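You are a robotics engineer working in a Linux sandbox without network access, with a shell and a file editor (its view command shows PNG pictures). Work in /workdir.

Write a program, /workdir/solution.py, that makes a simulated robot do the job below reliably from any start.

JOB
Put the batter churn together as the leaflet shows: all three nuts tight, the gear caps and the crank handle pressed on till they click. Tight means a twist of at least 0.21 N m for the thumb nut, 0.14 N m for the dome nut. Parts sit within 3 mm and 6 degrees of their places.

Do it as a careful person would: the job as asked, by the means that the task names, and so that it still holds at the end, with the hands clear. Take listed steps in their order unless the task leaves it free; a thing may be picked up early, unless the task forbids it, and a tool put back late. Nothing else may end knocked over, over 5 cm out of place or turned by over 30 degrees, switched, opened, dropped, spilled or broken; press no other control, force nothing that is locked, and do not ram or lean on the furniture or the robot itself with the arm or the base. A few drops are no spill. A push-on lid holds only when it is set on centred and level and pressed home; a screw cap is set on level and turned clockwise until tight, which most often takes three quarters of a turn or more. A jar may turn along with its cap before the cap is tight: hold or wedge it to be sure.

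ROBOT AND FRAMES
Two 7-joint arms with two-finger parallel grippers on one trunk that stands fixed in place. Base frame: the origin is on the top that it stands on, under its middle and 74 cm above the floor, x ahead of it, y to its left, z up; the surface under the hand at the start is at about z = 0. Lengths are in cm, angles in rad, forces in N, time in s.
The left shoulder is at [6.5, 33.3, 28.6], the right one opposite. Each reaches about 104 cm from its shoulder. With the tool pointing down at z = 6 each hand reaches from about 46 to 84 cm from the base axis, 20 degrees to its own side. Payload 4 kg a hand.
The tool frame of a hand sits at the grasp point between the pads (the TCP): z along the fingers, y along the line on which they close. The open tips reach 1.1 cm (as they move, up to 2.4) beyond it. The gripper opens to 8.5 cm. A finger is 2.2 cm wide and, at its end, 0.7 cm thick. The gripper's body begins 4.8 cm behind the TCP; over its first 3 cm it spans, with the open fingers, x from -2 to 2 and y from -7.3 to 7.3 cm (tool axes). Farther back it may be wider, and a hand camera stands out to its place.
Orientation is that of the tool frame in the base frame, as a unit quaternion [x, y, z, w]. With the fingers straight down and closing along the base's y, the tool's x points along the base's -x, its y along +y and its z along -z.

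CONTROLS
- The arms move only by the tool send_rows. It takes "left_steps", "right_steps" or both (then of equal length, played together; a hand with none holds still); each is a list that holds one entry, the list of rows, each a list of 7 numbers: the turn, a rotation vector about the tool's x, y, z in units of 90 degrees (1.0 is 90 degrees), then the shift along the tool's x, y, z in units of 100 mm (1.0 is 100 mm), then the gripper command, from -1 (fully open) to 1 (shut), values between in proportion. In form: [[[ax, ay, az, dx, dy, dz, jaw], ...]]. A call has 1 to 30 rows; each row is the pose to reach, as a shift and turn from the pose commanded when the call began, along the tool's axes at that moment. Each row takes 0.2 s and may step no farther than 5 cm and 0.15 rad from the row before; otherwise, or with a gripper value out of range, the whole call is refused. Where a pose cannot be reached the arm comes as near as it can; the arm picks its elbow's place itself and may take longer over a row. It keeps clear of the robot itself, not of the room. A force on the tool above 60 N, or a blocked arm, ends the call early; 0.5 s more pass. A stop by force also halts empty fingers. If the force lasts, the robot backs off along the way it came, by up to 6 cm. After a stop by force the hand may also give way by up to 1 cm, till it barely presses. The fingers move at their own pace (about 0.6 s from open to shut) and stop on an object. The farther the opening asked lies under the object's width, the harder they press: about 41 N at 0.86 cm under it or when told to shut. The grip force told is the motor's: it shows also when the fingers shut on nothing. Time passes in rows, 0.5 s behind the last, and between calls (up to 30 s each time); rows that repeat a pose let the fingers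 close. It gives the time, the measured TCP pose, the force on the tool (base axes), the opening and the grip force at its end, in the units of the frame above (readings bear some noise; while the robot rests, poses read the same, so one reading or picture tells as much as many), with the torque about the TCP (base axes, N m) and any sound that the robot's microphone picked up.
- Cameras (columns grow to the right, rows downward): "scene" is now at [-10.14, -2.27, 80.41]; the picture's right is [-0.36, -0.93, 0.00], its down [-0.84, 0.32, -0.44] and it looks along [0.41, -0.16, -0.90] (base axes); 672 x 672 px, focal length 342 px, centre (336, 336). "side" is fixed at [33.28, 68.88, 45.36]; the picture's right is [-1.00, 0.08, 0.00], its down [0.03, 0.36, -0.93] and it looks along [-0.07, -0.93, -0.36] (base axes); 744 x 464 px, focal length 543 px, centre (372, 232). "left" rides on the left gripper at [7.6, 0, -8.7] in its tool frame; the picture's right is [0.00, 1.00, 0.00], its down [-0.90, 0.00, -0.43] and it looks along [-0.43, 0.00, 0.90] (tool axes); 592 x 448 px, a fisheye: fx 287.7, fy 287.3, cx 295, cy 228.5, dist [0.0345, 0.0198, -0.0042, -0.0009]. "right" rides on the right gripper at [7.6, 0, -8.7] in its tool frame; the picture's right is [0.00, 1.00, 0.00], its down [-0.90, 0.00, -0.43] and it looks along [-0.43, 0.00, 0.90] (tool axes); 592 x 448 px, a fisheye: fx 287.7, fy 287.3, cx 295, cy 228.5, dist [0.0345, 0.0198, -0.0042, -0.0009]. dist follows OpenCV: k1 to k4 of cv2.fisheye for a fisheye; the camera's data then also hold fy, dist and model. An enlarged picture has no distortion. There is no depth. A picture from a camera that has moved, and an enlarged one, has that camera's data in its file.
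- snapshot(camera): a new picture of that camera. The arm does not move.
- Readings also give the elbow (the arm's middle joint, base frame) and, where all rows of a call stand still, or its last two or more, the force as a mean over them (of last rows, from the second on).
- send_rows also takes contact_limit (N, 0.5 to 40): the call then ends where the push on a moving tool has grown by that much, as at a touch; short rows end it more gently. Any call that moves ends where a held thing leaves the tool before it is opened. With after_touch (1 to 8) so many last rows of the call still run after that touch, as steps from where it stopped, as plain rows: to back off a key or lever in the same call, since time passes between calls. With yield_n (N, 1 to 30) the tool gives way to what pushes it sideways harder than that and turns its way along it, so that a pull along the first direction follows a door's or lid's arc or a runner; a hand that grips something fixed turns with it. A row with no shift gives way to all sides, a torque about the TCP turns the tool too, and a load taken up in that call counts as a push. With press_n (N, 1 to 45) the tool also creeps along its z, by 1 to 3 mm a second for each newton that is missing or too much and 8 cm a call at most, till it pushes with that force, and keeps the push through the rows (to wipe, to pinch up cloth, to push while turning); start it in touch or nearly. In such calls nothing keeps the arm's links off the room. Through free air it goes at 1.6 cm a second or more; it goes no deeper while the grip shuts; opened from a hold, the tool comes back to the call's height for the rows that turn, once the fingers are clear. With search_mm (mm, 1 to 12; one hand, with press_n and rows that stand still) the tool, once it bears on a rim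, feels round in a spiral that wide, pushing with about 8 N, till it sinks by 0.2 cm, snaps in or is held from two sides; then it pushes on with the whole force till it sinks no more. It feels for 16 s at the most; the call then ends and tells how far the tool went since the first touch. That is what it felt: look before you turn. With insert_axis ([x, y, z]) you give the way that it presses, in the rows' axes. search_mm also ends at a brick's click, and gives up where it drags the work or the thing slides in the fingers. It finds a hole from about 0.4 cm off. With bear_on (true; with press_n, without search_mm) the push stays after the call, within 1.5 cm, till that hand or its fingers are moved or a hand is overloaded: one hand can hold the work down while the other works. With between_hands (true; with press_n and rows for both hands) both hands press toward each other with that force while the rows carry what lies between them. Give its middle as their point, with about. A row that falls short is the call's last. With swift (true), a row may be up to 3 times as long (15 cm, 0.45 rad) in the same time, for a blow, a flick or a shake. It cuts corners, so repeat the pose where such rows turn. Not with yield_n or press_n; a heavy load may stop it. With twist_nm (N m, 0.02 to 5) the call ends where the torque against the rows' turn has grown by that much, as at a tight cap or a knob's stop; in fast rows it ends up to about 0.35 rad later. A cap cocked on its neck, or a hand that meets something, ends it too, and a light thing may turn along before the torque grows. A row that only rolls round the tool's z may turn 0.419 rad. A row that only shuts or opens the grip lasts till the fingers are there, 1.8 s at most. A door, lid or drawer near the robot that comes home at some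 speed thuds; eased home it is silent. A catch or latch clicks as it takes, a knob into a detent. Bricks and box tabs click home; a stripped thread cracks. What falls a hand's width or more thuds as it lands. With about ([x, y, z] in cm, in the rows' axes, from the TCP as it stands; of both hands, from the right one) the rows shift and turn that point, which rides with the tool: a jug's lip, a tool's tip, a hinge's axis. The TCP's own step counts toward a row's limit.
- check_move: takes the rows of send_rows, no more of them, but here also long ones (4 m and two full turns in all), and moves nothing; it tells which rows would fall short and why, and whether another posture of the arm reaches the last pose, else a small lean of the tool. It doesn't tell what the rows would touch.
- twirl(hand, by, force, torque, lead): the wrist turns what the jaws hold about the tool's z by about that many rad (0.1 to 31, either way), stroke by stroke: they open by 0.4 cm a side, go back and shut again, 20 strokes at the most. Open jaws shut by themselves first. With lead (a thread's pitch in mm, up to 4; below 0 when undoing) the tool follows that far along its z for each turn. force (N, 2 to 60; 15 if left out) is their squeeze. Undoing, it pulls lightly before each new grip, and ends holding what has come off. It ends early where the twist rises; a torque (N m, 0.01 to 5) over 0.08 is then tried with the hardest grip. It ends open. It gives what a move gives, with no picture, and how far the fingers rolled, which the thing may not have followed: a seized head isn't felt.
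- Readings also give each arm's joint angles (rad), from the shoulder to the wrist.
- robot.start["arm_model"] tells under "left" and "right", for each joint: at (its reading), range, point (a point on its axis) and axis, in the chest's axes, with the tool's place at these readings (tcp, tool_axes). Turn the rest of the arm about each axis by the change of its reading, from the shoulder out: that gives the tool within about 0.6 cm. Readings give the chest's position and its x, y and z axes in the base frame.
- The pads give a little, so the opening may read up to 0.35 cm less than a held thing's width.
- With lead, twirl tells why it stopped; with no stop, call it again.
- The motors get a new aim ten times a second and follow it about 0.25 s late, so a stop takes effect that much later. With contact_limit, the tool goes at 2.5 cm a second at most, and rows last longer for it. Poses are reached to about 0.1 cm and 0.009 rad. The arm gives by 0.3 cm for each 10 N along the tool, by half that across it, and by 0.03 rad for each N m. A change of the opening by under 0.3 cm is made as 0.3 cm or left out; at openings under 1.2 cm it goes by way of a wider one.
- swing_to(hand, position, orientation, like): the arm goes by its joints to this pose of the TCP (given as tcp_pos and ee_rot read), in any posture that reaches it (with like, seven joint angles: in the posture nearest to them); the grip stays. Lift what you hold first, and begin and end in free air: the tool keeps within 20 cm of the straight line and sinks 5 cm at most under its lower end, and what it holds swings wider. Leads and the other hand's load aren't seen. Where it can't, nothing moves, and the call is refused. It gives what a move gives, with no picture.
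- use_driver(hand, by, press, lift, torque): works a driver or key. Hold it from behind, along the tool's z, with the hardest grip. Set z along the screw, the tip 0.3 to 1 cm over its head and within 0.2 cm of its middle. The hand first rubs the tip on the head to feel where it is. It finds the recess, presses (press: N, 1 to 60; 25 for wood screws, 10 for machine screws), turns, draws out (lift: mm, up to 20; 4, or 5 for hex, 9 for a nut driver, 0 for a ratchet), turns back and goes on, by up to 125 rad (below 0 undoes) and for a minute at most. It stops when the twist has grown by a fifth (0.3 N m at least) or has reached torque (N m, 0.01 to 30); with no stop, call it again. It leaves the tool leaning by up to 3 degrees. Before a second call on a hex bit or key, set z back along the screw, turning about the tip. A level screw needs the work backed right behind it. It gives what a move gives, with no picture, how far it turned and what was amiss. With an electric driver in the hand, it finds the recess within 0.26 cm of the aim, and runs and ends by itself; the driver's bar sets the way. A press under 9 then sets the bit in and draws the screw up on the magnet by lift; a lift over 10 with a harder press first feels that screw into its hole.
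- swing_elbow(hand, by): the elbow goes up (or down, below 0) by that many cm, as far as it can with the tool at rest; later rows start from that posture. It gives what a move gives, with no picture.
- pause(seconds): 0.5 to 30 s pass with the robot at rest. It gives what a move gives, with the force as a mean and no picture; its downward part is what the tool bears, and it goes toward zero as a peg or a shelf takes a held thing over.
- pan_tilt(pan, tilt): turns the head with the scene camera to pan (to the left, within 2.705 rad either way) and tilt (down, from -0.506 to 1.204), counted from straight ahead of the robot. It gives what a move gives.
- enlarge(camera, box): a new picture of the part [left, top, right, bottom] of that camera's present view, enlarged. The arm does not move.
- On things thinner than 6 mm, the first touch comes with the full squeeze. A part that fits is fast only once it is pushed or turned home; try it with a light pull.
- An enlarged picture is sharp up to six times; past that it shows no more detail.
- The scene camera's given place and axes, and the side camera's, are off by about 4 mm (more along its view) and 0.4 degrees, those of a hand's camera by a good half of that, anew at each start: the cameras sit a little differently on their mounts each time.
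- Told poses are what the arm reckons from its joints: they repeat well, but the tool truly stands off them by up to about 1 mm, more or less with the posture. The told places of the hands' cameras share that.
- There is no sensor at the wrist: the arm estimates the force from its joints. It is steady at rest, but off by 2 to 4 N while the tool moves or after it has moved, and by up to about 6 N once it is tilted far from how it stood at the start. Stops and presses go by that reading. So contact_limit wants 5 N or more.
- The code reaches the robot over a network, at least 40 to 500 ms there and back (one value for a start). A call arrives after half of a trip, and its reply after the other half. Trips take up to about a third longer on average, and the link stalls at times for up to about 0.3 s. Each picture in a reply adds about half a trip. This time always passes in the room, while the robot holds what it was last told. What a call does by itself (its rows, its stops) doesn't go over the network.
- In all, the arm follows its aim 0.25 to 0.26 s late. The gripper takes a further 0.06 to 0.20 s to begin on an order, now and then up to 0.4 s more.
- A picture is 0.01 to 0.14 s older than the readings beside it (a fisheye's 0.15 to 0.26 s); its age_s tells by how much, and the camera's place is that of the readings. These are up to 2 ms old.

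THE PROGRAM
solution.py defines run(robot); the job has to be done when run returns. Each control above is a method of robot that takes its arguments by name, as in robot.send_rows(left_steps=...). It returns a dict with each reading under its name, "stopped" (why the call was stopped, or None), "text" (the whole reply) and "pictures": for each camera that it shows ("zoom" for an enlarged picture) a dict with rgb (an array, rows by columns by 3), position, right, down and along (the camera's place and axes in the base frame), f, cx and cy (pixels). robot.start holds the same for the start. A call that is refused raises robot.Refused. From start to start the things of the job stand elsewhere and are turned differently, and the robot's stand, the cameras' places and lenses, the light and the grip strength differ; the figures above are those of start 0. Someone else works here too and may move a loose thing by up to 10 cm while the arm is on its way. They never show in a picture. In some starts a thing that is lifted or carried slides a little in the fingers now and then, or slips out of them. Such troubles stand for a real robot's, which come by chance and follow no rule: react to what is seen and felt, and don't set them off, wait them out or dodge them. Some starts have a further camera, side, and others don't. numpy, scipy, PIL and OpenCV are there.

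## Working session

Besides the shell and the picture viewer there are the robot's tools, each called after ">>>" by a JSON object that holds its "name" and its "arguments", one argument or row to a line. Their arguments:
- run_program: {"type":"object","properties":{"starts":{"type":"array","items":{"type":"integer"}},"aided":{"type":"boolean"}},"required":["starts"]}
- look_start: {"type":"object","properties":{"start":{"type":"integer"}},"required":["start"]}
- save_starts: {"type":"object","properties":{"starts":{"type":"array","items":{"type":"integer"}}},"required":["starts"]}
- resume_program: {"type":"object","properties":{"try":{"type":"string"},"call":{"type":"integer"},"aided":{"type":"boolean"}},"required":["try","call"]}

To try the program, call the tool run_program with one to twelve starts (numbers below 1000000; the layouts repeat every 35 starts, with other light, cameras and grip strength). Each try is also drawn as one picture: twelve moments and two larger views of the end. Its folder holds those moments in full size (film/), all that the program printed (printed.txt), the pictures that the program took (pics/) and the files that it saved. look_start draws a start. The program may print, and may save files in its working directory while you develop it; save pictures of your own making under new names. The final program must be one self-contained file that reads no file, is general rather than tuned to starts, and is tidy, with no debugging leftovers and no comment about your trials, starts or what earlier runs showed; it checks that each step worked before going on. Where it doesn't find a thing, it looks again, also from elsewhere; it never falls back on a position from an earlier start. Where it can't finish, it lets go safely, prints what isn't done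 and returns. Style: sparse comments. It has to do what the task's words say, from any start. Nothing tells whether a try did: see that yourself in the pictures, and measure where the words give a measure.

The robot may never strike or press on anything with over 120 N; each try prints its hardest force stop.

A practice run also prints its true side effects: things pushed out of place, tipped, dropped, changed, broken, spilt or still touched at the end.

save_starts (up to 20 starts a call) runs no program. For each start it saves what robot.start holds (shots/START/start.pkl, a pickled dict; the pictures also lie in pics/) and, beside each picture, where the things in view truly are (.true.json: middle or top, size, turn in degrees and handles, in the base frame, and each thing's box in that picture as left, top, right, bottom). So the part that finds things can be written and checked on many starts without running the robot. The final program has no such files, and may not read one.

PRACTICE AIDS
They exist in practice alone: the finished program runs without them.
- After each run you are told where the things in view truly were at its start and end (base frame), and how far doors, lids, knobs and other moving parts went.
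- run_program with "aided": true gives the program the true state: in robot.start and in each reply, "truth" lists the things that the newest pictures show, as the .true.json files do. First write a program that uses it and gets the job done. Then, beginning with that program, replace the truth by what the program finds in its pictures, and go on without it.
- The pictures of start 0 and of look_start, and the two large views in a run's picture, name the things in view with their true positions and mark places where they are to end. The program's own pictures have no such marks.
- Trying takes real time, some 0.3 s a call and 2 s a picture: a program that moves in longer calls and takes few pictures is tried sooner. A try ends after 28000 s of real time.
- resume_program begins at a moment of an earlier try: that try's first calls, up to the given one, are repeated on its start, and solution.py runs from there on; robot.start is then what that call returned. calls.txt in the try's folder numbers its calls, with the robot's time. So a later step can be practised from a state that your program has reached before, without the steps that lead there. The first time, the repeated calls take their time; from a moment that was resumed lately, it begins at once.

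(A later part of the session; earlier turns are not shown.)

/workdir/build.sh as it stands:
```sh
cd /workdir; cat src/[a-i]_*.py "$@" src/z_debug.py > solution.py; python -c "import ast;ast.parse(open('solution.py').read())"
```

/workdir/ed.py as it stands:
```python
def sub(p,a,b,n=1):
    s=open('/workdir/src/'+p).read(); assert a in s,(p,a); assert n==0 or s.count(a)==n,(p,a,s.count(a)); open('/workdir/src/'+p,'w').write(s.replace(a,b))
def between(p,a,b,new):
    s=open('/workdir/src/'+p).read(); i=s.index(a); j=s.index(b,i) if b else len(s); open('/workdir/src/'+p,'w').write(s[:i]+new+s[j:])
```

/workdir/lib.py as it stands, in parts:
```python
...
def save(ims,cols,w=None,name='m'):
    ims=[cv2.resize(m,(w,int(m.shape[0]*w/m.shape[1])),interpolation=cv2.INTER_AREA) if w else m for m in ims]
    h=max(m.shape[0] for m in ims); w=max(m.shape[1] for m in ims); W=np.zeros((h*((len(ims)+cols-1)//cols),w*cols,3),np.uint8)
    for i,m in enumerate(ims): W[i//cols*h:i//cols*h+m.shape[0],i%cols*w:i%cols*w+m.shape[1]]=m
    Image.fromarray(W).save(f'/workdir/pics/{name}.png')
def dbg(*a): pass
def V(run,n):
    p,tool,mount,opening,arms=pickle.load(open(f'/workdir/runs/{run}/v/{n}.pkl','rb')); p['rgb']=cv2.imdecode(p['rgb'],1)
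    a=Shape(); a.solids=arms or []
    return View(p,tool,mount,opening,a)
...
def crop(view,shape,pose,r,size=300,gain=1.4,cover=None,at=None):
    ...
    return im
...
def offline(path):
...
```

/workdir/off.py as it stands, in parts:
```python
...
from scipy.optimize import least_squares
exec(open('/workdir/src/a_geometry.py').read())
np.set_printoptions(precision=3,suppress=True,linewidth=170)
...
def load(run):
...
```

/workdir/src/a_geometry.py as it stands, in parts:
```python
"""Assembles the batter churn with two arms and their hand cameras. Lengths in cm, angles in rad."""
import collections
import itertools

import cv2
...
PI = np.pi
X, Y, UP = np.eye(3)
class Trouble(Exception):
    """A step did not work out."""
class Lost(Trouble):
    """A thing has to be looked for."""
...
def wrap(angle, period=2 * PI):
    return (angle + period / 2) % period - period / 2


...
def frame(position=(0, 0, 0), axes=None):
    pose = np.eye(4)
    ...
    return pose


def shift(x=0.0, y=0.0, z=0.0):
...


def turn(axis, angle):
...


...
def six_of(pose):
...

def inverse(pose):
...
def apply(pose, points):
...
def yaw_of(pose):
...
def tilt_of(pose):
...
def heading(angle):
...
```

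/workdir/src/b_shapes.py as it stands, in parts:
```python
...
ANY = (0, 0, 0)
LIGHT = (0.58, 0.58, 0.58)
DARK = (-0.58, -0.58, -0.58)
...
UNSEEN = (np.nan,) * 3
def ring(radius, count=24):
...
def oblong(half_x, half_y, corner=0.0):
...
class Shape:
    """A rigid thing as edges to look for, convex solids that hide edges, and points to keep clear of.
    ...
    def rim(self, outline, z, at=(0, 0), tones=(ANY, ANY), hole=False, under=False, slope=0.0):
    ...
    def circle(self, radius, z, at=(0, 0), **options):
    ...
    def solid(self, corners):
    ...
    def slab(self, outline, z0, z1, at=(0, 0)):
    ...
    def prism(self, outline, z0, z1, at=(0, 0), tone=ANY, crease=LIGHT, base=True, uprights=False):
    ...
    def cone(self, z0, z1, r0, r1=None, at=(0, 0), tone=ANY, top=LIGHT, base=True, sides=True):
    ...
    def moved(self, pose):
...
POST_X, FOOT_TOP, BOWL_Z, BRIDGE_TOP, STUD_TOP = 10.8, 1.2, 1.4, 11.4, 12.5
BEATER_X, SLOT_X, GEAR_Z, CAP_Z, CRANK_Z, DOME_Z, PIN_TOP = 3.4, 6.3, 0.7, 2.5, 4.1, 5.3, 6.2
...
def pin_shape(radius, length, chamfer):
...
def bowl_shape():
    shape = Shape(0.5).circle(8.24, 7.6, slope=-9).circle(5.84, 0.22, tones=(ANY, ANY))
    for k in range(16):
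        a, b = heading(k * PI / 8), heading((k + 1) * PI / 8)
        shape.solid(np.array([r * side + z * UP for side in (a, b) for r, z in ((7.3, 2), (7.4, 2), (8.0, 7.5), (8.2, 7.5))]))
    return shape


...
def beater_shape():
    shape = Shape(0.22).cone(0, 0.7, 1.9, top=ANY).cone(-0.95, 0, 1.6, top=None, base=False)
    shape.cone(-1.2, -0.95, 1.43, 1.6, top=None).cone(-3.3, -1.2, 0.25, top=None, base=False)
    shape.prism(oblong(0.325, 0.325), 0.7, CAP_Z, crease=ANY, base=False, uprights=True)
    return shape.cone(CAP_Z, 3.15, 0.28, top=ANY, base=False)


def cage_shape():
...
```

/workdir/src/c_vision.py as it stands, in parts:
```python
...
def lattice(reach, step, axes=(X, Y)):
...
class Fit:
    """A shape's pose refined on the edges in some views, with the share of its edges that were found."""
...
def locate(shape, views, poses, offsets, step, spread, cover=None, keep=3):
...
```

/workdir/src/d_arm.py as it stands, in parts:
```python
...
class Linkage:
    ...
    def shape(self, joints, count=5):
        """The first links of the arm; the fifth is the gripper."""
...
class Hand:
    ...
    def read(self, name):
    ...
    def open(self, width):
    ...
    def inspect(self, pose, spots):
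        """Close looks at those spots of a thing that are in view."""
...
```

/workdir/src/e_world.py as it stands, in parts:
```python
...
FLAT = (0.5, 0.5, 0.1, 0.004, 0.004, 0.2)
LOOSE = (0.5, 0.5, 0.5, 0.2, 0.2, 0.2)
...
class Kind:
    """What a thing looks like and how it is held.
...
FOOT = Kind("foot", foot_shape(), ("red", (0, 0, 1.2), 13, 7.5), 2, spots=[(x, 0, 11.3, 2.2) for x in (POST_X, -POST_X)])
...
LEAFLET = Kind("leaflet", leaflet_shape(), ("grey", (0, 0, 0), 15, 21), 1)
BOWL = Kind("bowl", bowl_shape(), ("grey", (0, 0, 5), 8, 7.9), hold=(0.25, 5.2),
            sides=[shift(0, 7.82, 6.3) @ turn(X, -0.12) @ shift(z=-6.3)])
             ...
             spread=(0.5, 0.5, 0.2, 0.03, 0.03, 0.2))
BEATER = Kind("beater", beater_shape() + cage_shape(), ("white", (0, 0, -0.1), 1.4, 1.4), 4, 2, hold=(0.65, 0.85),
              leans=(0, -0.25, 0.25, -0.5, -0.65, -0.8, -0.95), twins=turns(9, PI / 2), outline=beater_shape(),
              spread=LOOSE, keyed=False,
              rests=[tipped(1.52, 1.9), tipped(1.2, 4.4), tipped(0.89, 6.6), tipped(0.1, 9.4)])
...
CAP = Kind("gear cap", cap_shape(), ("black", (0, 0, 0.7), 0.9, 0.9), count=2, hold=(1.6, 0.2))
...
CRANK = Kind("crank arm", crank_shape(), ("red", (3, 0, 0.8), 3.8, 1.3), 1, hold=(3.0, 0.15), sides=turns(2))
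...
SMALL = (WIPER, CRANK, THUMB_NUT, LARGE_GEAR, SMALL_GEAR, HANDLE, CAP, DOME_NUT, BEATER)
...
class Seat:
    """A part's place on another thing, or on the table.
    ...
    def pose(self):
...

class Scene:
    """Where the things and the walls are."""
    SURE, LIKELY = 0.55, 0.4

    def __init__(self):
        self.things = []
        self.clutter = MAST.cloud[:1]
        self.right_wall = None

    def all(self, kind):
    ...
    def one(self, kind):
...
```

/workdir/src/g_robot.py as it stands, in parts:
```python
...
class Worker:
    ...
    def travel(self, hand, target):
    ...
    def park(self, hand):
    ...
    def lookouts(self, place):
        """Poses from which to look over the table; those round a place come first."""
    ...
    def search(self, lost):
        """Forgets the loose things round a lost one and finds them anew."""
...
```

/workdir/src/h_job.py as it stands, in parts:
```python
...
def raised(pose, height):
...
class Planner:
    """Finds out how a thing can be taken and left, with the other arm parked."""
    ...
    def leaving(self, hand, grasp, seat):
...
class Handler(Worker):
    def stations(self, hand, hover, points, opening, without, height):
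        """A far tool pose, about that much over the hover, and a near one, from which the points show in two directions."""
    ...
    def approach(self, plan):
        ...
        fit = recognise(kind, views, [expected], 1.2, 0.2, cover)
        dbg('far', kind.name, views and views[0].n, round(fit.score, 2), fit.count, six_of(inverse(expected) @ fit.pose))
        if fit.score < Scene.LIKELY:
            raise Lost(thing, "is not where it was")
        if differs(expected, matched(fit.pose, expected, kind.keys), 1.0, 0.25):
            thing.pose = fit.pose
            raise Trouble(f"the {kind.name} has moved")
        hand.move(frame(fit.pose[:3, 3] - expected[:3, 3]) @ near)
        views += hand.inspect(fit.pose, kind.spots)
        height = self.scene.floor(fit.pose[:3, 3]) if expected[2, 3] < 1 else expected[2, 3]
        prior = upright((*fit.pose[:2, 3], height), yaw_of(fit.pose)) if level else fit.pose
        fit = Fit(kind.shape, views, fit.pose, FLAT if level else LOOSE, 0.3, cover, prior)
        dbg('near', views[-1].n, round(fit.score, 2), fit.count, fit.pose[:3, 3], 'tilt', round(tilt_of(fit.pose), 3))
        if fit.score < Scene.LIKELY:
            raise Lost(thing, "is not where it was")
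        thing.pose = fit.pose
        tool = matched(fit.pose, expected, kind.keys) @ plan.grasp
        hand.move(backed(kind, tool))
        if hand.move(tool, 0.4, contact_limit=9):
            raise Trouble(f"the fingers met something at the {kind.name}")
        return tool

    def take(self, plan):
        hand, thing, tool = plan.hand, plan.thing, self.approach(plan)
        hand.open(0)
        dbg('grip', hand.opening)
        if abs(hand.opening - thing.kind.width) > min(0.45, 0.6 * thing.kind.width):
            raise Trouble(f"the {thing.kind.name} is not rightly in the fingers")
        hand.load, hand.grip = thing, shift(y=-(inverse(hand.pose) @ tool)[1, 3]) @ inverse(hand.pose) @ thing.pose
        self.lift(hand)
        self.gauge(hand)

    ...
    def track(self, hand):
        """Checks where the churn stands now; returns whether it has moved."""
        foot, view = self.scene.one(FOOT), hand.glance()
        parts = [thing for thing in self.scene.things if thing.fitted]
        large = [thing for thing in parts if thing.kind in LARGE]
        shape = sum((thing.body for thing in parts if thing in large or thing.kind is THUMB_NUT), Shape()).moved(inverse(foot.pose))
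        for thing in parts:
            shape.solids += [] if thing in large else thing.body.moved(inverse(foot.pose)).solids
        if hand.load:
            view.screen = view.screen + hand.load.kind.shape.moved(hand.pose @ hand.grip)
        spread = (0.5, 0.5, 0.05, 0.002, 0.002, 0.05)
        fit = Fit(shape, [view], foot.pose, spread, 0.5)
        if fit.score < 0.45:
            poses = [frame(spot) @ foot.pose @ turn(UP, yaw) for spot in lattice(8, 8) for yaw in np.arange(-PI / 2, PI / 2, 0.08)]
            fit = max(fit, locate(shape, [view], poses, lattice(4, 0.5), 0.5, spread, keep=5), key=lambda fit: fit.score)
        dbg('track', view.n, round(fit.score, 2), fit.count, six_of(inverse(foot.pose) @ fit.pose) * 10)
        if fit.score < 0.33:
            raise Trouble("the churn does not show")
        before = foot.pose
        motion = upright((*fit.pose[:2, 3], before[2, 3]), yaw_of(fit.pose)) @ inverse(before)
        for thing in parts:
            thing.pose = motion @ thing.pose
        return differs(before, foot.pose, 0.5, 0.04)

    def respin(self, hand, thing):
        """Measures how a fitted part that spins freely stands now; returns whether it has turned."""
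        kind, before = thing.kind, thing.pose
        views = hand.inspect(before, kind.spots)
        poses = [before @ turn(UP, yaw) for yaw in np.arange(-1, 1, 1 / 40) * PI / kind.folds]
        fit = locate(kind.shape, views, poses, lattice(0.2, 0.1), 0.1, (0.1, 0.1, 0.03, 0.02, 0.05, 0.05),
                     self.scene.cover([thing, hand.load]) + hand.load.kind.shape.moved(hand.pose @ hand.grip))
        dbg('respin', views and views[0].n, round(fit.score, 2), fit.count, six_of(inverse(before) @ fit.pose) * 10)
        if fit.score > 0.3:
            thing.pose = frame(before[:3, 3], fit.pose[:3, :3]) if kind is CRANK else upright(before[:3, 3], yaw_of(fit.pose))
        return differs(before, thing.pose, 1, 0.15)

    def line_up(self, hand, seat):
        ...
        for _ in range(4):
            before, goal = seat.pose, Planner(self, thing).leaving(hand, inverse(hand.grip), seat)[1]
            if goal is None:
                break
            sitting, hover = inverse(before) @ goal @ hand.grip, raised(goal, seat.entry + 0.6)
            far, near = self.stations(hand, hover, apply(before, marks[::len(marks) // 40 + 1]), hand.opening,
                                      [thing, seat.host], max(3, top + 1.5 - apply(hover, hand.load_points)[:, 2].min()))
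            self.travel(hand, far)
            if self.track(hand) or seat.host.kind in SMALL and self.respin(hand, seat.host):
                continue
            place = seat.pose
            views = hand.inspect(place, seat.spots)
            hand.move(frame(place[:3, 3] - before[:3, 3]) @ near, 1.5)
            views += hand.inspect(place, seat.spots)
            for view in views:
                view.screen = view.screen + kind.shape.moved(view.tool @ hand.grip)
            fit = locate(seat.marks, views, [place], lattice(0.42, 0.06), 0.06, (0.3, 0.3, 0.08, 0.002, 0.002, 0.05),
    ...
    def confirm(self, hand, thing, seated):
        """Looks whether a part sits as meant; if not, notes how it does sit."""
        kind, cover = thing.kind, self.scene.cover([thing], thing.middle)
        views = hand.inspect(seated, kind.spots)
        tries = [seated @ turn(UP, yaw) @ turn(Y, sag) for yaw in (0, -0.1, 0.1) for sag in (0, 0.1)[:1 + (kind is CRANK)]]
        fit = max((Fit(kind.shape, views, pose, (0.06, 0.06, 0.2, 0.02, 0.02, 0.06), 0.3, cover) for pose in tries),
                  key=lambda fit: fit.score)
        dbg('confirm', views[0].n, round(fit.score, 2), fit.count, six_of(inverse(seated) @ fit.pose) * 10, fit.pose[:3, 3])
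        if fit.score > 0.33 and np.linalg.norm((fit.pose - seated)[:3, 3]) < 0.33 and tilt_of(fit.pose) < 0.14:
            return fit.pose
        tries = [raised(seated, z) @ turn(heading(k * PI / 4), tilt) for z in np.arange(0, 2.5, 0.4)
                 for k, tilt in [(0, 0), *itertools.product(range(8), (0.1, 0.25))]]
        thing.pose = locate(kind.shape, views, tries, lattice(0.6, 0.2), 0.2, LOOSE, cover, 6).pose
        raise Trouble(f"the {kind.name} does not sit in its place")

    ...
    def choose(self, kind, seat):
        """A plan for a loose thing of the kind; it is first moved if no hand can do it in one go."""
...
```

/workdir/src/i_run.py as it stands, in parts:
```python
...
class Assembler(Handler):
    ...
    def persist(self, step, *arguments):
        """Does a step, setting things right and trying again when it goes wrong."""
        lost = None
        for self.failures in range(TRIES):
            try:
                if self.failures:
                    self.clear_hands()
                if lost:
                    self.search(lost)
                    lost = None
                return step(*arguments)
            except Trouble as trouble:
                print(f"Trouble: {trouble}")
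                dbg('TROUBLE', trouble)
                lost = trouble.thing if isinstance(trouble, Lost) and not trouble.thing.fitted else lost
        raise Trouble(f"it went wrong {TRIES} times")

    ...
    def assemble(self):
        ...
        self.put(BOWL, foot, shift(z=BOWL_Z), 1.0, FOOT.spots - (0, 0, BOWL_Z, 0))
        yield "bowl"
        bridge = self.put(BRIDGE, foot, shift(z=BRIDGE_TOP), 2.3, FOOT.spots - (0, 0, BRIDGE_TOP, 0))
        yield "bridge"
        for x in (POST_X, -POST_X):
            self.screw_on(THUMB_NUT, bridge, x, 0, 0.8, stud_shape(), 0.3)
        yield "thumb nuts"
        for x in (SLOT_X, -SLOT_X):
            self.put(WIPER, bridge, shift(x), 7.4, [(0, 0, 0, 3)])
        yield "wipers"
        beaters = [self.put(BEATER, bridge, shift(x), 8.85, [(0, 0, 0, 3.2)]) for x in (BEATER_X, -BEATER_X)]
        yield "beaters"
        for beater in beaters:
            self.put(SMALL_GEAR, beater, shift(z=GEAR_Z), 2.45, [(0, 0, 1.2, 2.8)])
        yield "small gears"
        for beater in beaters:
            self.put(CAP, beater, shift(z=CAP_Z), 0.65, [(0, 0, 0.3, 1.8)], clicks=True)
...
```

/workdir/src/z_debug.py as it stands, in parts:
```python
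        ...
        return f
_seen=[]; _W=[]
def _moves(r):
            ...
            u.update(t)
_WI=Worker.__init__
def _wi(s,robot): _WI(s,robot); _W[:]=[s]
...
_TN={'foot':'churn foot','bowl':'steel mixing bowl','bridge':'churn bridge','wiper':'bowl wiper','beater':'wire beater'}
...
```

View /workdir/pics/m.png

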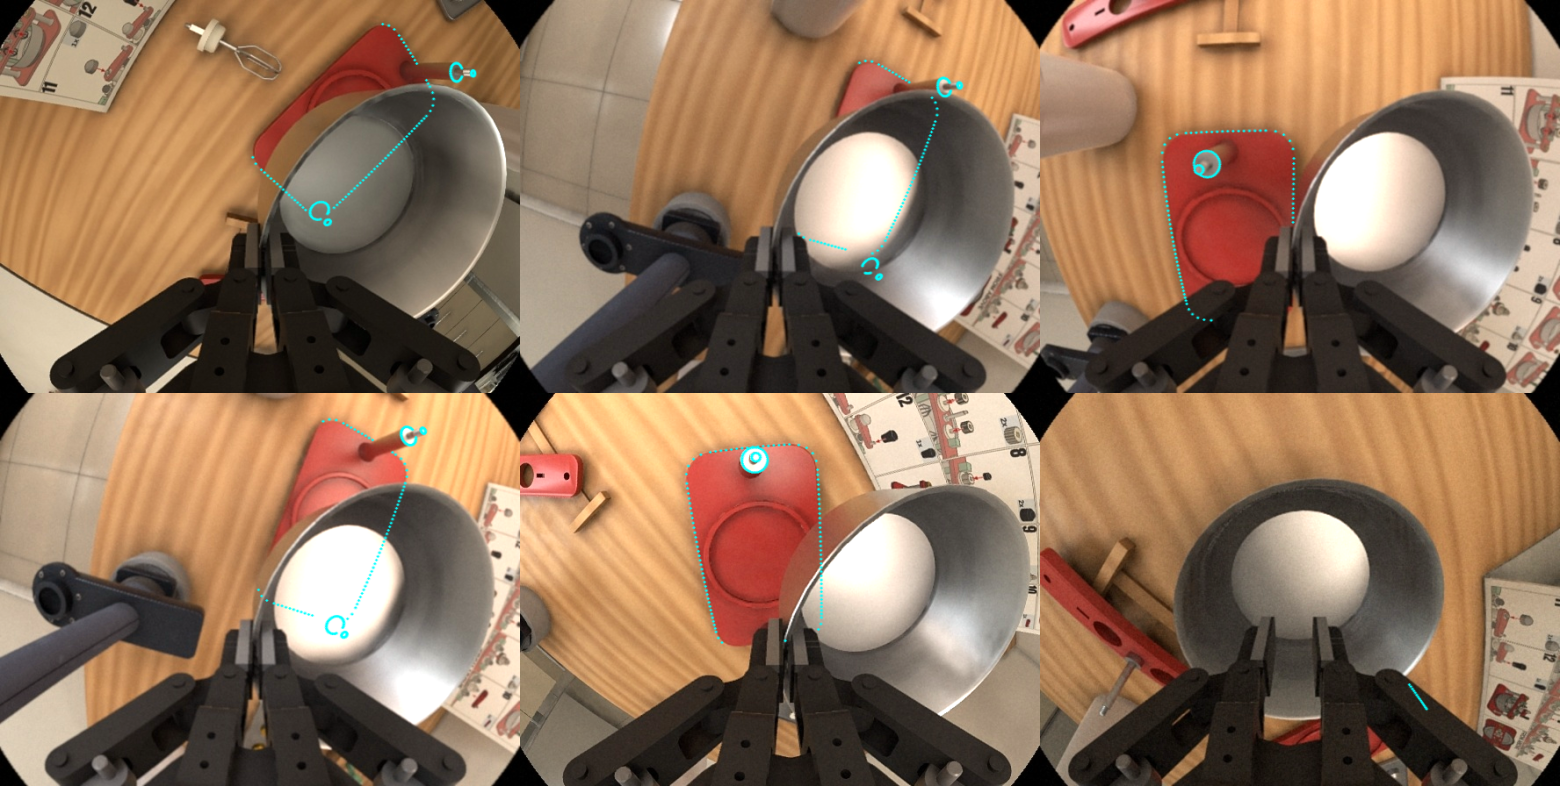

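```bash
cd /workdir; cat > e1.py <<'E'
from ed import *
sub('b_shapes.py','''    shape = Shape(0.5).circle(8.24, 7.6, slope=-9).circle(5.84, 0.22, tones=(ANY, ANY))
    for k in range(16):
        a, b = heading(k * PI / 8), heading((k + 1) * PI / 8)
        shape.solid(np.array([r * side + z * UP for side in (a, b) for r, z in ((7.3, 2), (7.4, 2), (8.0, 7.5), (8.2, 7.5))]))
    return shape
''','''    shape = Shape(0.5).circle(8.24, 7.6, slope=-9).circle(5.84, 0.22, tones=(ANY, ANY)).slab(ring(6.0, 16), 0, 0.1)
    for k, wall in itertools.product(range(16), (((6.0, 0.05), (6.1, 0), (7.3, 2), (7.4, 2)), ((7.3, 2), (7.4, 2), (8.0, 7.5), (8.2, 7.5)))):
        shape.solid(np.array([r * heading((k + side) * PI / 8) + z * UP for side in (0, 1) for r, z in wall]))
    return shape
''')
sub('b_shapes.py','''    shape.prism(oblong(0.325, 0.325), 0.7, CAP_Z, crease=ANY, base=False, uprights=True)
    return shape.cone(CAP_Z, 3.15, 0.28, top=ANY, base=False)
''','''    shape.cone(CAP_Z, 3.15, 0.28, top=ANY, base=False).prism(oblong(0.325, 0.325), 0.7, CAP_Z, crease=UNSEEN, base=False, uprights=True)
    return shape + Shape(0.06).rim(oblong(0.31, 0.31), CAP_Z).rim(oblong(0.325, 0.325), 0.7, tones=(DARK, UNSEEN), under=True)
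''')
sub('e_world.py','hold=(0.25, 5.2)','hold=(0.3, 5.2)')
sub('e_world.py','hold=(0.65, 0.85)','hold=(0.65, 1.25)')
sub('h_job.py','if abs(hand.opening - thing.kind.width) > min(0.45, 0.6 * thing.kind.width):','if not max(0.5 * thing.kind.width, thing.kind.width - 0.4) < hand.opening < thing.kind.width + 0.45:')
sub('i_run.py','shift(x), 7.4,','shift(x, 0, 0.1), 7.4,')
sub('i_run.py','7.4, [(0, 0, 0, 3)]','7.3, [(0, 0, 0, 3)]')
sub('h_job.py','''        views += hand.inspect(fit.pose, kind.spots)
        height''','''        last = hand.inspect(fit.pose, kind.spots)
        height''')
sub('h_job.py','''        fit = Fit(kind.shape, views, fit.pose, FLAT if level else LOOSE, 0.3, cover, prior)
        dbg('near', views[-1].n, round(fit.score, 2), fit.count, fit.pose[:3, 3], 'tilt', round(tilt_of(fit.pose), 3))
        if fit.score < Scene.LIKELY:
''','''        fit = Fit(kind.shape, views + last, fit.pose, FLAT if level else LOOSE, 0.3, cover, prior)
        check = Fit(kind.shape, last, fit.pose, 0.1 * np.array(LOOSE), 0.1, cover) if last else fit
        dbg('near', last and last[-1].n, round(fit.score, 2), fit.count, round(check.score, 2), fit.pose[:3, 3], 'tilt', round(tilt_of(fit.pose), 3))
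        if fit.score < Scene.LIKELY or check.score < 0.65 * fit.score:
''')
between('z_debug.py','_seen=[]; _W=[]','_WI=Worker','''_seen={}; _W=[]; _held={}; _TF=open('truth.txt','w')
from scipy.optimize import linear_sum_assignment as _lsa
def _moves(r):
    T=r.get('truth') or []
    n=_W[0].left.robot.n if _W else 0
    for name in {t['name'] for t in T}:
        now=[t for t in T if t['name']==name]; old=_seen.setdefault(name,[])
        pairs=list(zip(*_lsa(np.array([[np.linalg.norm(np.subtract(t['centre'],u['centre'])) for u in old] for t in now])))) if old else []
        for i,t in enumerate(now):
            if i not in [a for a,b in pairs]: old.append(dict(t))
        for i,j in pairs:
            t,u=now[i],old[j]; c=np.array(t['centre']); d=np.linalg.norm(c-u['centre'])
            if d>3 and len(old)<2 and name in ('wire beater','bowl wiper','small gear','gear cap','thumb nut'): old.append(dict(t)); continue
            h=next((h for w in _W for h in w.hands if h.load and _TN.get(h.load.kind.name,h.load.kind.name)==name and (np.linalg.norm(h.read('tcp_pos')-u['centre'])<h.load.kind.radius+4.5 or u.get('held'))),None)
            if h:
                P=frame(r[h.side+'_tcp_pos'],Rotation.from_quat(r[h.side+'_ee_rot']).as_matrix()); rel=apply(inverse(P),c)
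                if u.get('held') and np.linalg.norm(rel-u['rel'])>0.3: dbg('SLIDE',n,name,u['rel'],'->',rel,'at',c,t['yaw'],t['tilt']); u['rel']=rel
                if not u.get('held'): u['rel']=rel
                u['held']=True
            elif u.get('held'): u['held']=False; dbg('LEFT',n,name,t['centre'],t['yaw'],t['tilt'])
            if d>0.16 or abs(t['tilt']-u['tilt'])>1 or abs(wrap(t['yaw']-u['yaw'],360))>1 or h:
                if not h and (d>0.16 or abs(t['tilt']-u['tilt'])>1 or abs(wrap(t['yaw']-u['yaw'],360))>1): dbg('TRUTH',n,name,u['centre'],u['yaw'],u['tilt'],'->',t['centre'],t['yaw'],t['tilt'])
                print(n,name,t['centre'],t['yaw'],t['tilt'],file=_TF,flush=True)
                u.update(t)
''')
E
python e1.py; cat > o2.py <<'E'
exec(open('lib.py').read())
run='020_start3'
w=offline(run+'/ck_beater2.pkl')
bs=w.scene.all(BEATER); kind=BEATER
ims=[]
for n,b in [(155,0),(157,0),(159,0),(161,0),(170,0),(179,1),(184,1),(186,1),(188,1),(190,1),(195,1),(197,1),(139,0),(150,1)]:
    v=V(run,n); b=[x for x in bs if (x.pose[0,3]>35.7)==(b==0)][0]; before=b.pose
    cover=w.scene.cover([b])
    sp=(0.1, 0.1, 0.03, 0.02, 0.05, 0.05)
    poses = [before @ turn(UP, yaw) for yaw in np.arange(-1, 1, 1 / 40) * PI / kind.folds]
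    fit = locate(kind.shape, [v], poses, lattice(0.2, 0.1), 0.1, sp,cover)
    f0=Fit(kind.shape,[v],before,sp,0.3,cover)
    f2=locate(kind.shape,[v],[f0.pose@turn(UP,y) for y in np.arange(-1,1,1/12)*PI/4],lattice(0.06,0.03),0.03,sp,cover,5)
    print(n,round(fit.score,2),np.degrees(yaw_of(fit.pose))%90,round(f2.score,2),np.degrees(yaw_of(f2.pose))%90)
    ims.append(crop(v,BEATER.shape,f2.pose,1.5,300,at=b.pose[:3,3]+UP*1.8))
save(ims,5)
E
python o2.py
```

```text
155 0.55 4.075132543404607 0.65 45.175417073682866
157 0.68 21.735737793579503 0.7 45.6568213048111
159 0.71 49.33140941223931 0.74 53.63889453750323
161 0.64 59.25209338110702 0.7 69.10776844274758
170 0.51 7.619880737907209 0.69 74.67632626322148
179 0.67 73.87251493177303 0.71 10.884374109488249
184 0.51 17.697450926017353 0.64 10.029379987045928
186 0.61 30.618258641873638 0.67 8.116766857039238
188 0.56 16.015591286178477 0.66 11.676093460114345
190 0.62 39.410356564299974 0.88 10.727769683440556
195 0.55 9.617700841986903 0.71 11.736749883714367
197 0.73 57.155889312604046 0.84 9.837845282126295
139 0.68 51.57542478805445 0.66 50.167693699435176
150 0.64 12.06631846036393 0.67 11.024817033304942
```

View /workdir/pics/m.png

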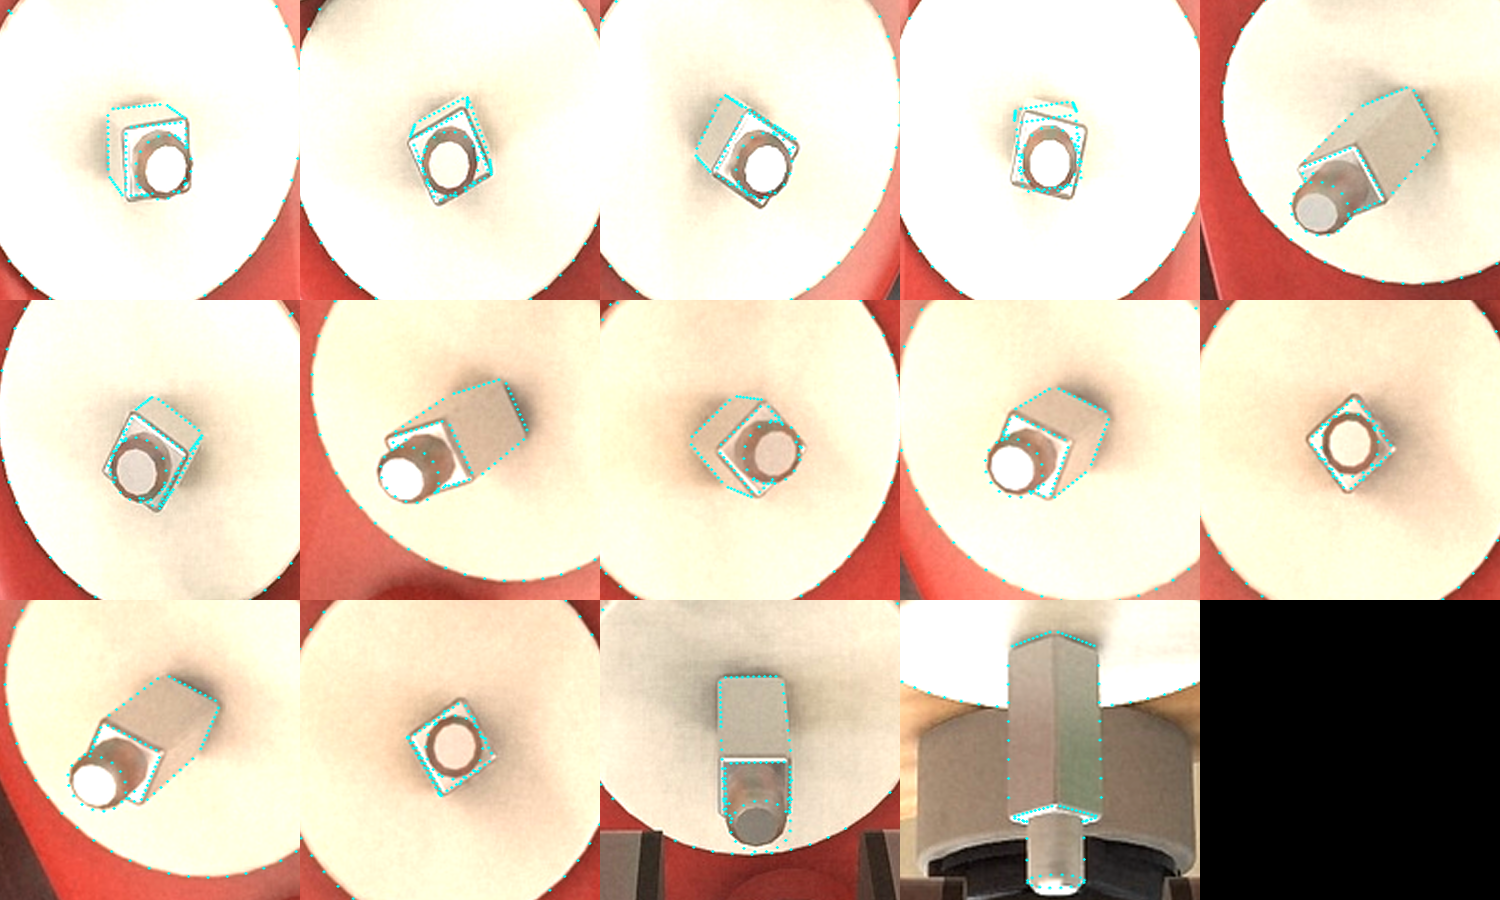

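```bash
cd /workdir; cat > e1.py <<'E'
from ed import *
between('b_shapes.py','    shape.cone(CAP_Z, 3.15','\n\ndef cage_shape','''    shape.prism(oblong(0.35, 0.35), 0.7, CAP_Z, tone=DARK, crease=UNSEEN, base=False, uprights=True)
    peg = Shape(0.07).rim(oblong(0.315, 0.315), CAP_Z, tones=(LIGHT, LIGHT)).rim(oblong(0.355, 0.355), CAP_Z, tones=(DARK, UNSEEN))
    peg.rim(oblong(0.35, 0.35), 0.7, tones=(DARK, UNSEEN), under=True)
    return shape + peg + pin_shape(0.28, 0.7, 0.07).moved(shift(z=CAP_Z))
''')
E
python e1.py; sed -i 's/for n,b in \[(155/for n,b in [(155/; s/print(n,round(fit.score,2).*/print(n,round(f2.score,2),round(np.degrees(yaw_of(f2.pose))%90,1),six_of(inverse(before)@f2.pose)[[0,1,2,3,4]])/' o2.py; sed -i '/^    fit = locate/d' o2.py; python o2.py
```

```text
155 0.69 49.2 [ 0.03 -0.01 -0.01 -0.01 -0.  ]
157 0.73 48.1 [-0.01 -0.   -0.03 -0.    0.  ]
159 0.74 50.4 [ 0.06  0.02 -0.02 -0.   -0.01]
161 0.69 49.1 [ 0.03 -0.01 -0.03 -0.   -0.  ]
170 0.72 74.6 [-0.15  0.09 -0.02 -0.    0.01]
179 0.71 9.9 [ 0.    0.04 -0.01  0.    0.01]
184 0.74 12.6 [ 0.07  0.07 -0.03  0.   -0.01]
186 0.68 11.1 [ 0.    0.06 -0.    0.01  0.  ]
188 0.68 4.0 [ 0.04  0.05 -0.03 -0.   -0.01]
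190 0.82 10.6 [ 0.05  0.03 -0.02 -0.   -0.  ]
195 0.75 10.6 [ 0.05  0.07 -0.03 -0.   -0.01]
197 0.83 11.1 [ 0.02  0.02 -0.03  0.    0.  ]
139 0.72 50.8 [-0.02  0.01 -0.01 -0.01  0.  ]
150 0.62 8.2 [ 0.06  0.01 -0.02 -0.   -0.01]
```

View /workdir/pics/m.png

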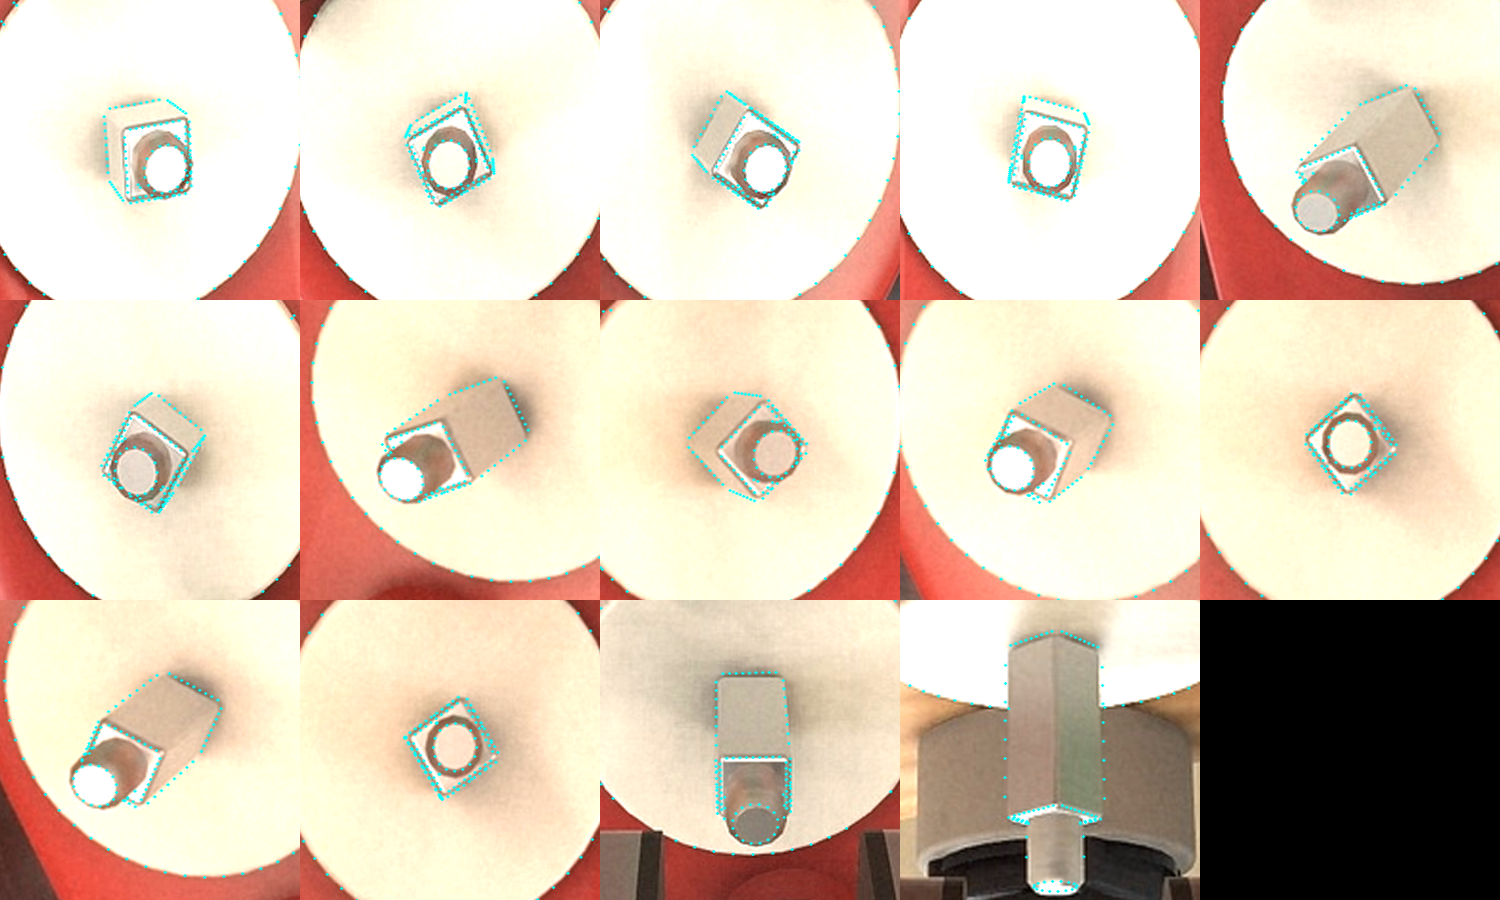

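```bash
cd /workdir; cat > e1.py <<'E'
from ed import *
between('b_shapes.py','    shape.prism(oblong(0.35, 0.35), 0.7','\n\ndef cage_shape','''    shape.prism(oblong(0.335, 0.335), 0.7, CAP_Z, crease=UNSEEN, base=False, uprights=True)
    return shape.cone(CAP_Z, 3.1, 0.28, top=None, base=False).cone(3.1, 3.2, 0.28, 0.21, top=ANY, base=False, sides=False)


def peg_shape():
    shape = Shape(0.07).rim(oblong(0.315, 0.315), CAP_Z, tones=(LIGHT, LIGHT)).rim(oblong(0.355, 0.355), CAP_Z, tones=(DARK, UNSEEN))
    return shape.rim(oblong(0.35, 0.35), 0.7, tones=(DARK, UNSEEN), under=True)
''')
sub('e_world.py','beater_shape() + cage_shape(),','beater_shape() + peg_shape() + cage_shape(),')
sub('e_world.py','''class Scene:
''','''def spun(kind, views, pose, spread, cover):
    """The best fit of a thing that is about in place but may have turned."""
    fit = Fit(kind.shape, views, pose, spread, 0.3, cover)
    if kind.folds and kind in SMALL:
        poses = [fit.pose @ turn(UP, yaw) for yaw in np.arange(-PI / kind.folds, PI / kind.folds, 0.065)]
        fit = max(fit, locate(kind.shape, views, poses, lattice(0.08, 0.04), 0.04, spread, cover, 5), key=lambda fit: fit.score)
    return fit


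class Scene:
''')
between('h_job.py','        poses = [before @ turn(UP, yaw) for yaw in np.arange(-1, 1, 1 / 40)',"        dbg('respin'",'''        cover = self.scene.cover([thing, hand.load]) + hand.load.kind.shape.moved(hand.pose @ hand.grip)
        fit = spun(kind, views, before, (0.1, 0.1, 0.03, 0.02, 0.05, 0.05), cover)
''')
sub('h_job.py','if self.track(hand) or seat.host.kind in SMALL and self.respin(hand, seat.host):','if self.track(hand) or seat.host.kind in SMALL and kind is not CAP and self.respin(hand, seat.host):')
between('h_job.py','        tries = [seated @ turn(UP, yaw) @ turn(Y, sag)',"        dbg('confirm'",'''        fit = spun(kind, views, seated @ turn(Y, 0.1 * (kind is CRANK)), (0.06, 0.06, 0.2, 0.02, 0.02, 0.06), cover)
''')
between('h_job.py','        if fit.score < 0.45:\n            poses = [frame(spot)',"        before = foot.pose\n",'''        dbg('track', view.n, round(fit.score, 2), fit.count, six_of(inverse(foot.pose) @ fit.pose) * 10)
        if fit.score < 0.45:
            poses = [frame(spot) @ foot.pose @ turn(UP, yaw) for spot in lattice(8, 8) for yaw in np.arange(-PI / 2, PI / 2, 0.08)]
            other = locate(shape, [view], poses, lattice(4, 0.5), 0.5, spread, keep=8)
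            dbg('retrack', round(other.score, 2), other.count, six_of(inverse(foot.pose) @ other.pose) * 10)
            if other.score > fit.score + 0.15 and other.count > 110:
                fit = other
        if fit.score < 0.35 or fit.count < 30:
            raise Lost(foot, "does not show where it was")
''')
sub('h_job.py','''    def respin(self, hand, thing):''','''    def find_churn(self):
        for hand, pose in self.lookouts(self.scene.one(FOOT).middle):
            self.park(hand.other)
            self.travel(hand, pose)
            with contextlib.suppress(Lost):
                return self.track(hand)
        raise Trouble("the churn is not to be seen")

    def respin(self, hand, thing):''')
sub('a_geometry.py','import collections\n','import collections\nimport contextlib\n')
sub('i_run.py','''                if lost:
                    self.search(lost)
                    lost = None
''','''                if lost and not lost.fitted:
                    self.search(lost)
                elif lost:
                    self.find_churn()
                lost = None
''')
sub('i_run.py','lost = trouble.thing if isinstance(trouble, Lost) and not trouble.thing.fitted else lost','lost = trouble.thing if isinstance(trouble, Lost) else lost')
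sub('e_world.py','''BEATER = Kind("beater", beater_shape() + peg_shape() + cage_shape(), ("white", (0, 0, -0.1), 1.4, 1.4), 4, 2, hold=(0.65, 1.25),''','''BEATER = Kind("beater", beater_shape() + peg_shape() + cage_shape(), ("white", (0, 0, -0.1), 1.4, 1.4), 4, 2, hold=(0.7, 1.25),''')
E
python e1.py; sh build.sh; cat > lg.sh <<'E'
grep -v '^  small\|^  large\|^vantage\|#settle' /workdir/runs/$1/log.txt | awk '!/^   #/ || /STOP|click|thud|leant|crack|left the/' | sed 's/  */ /g; s/\[ /[/g; s/ \]/]/g' | cut -c1-${2:-170}
E
cat > ev.sh <<'E'
# events only
for r in "$@"; do echo "== $r"; grep -v '^  small\|^  large\|^vantage\|#settle' /workdir/runs/$r/log.txt | awk '/^=====/{h=$0; next} /^TRUTH|^SLIDE|^TROUBLE|REFUSED|thud|leant|crack|left the|^retrack|^searched|Error|^  File|^real/{ if(h!=""){print h; h=""}; print}' | grep -v '^TRUTH [0-9]* \(thumb\|dome\) nut \[\([^,]*, [^,]*\),.*-> \[\2,' | sed 's/  */ /g; s/\[ /[/g; s/ \]/]/g' | cut -c1-${W:-150}; done
E
cat > o1.py <<'E'
exec(open('lib.py').read())
import time
w=offline('020_start0/ck_calib.pkl')
foot=w.scene.one(FOOT); foot.fitted=True
t=time.time()
seat=Seat(foot,shift(z=BOWL_Z),1.0,FOOT.spots- (0, 0, BOWL_Z, 0))
p=w.choose(BOWL,seat); print(p.cost,p.hand.side,time.time()-t)
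h=p.hand; h.load=p.thing; h.grip=inverse(p.grasp)
goal=Planner(w,p.thing).leaving(h,p.grasp,seat)[1]
marks = seat.marks.edges[:, 0]
marks = marks[(np.linalg.norm(marks[:, None] - seat.spots[:, :3], axis=-1) < 0.7 * seat.spots[:, 3]).any(1)]
hover=raised(goal,1.6)
far,near=w.stations(h,hover,apply(seat.pose,marks[::len(marks)//40+1]),0.3,[p.thing,foot],12)
print((far-hover)[:3,3],(near-hover)[:3,3],time.time()-t, len(BOWL.shape.cloud))
E
python o1.py
```

```text
0.38922714079559995 left 0.29497766494750977
[-3.5  3.5 12. ] [-7.  -3.5  5.5] 0.7738037109375 819
```

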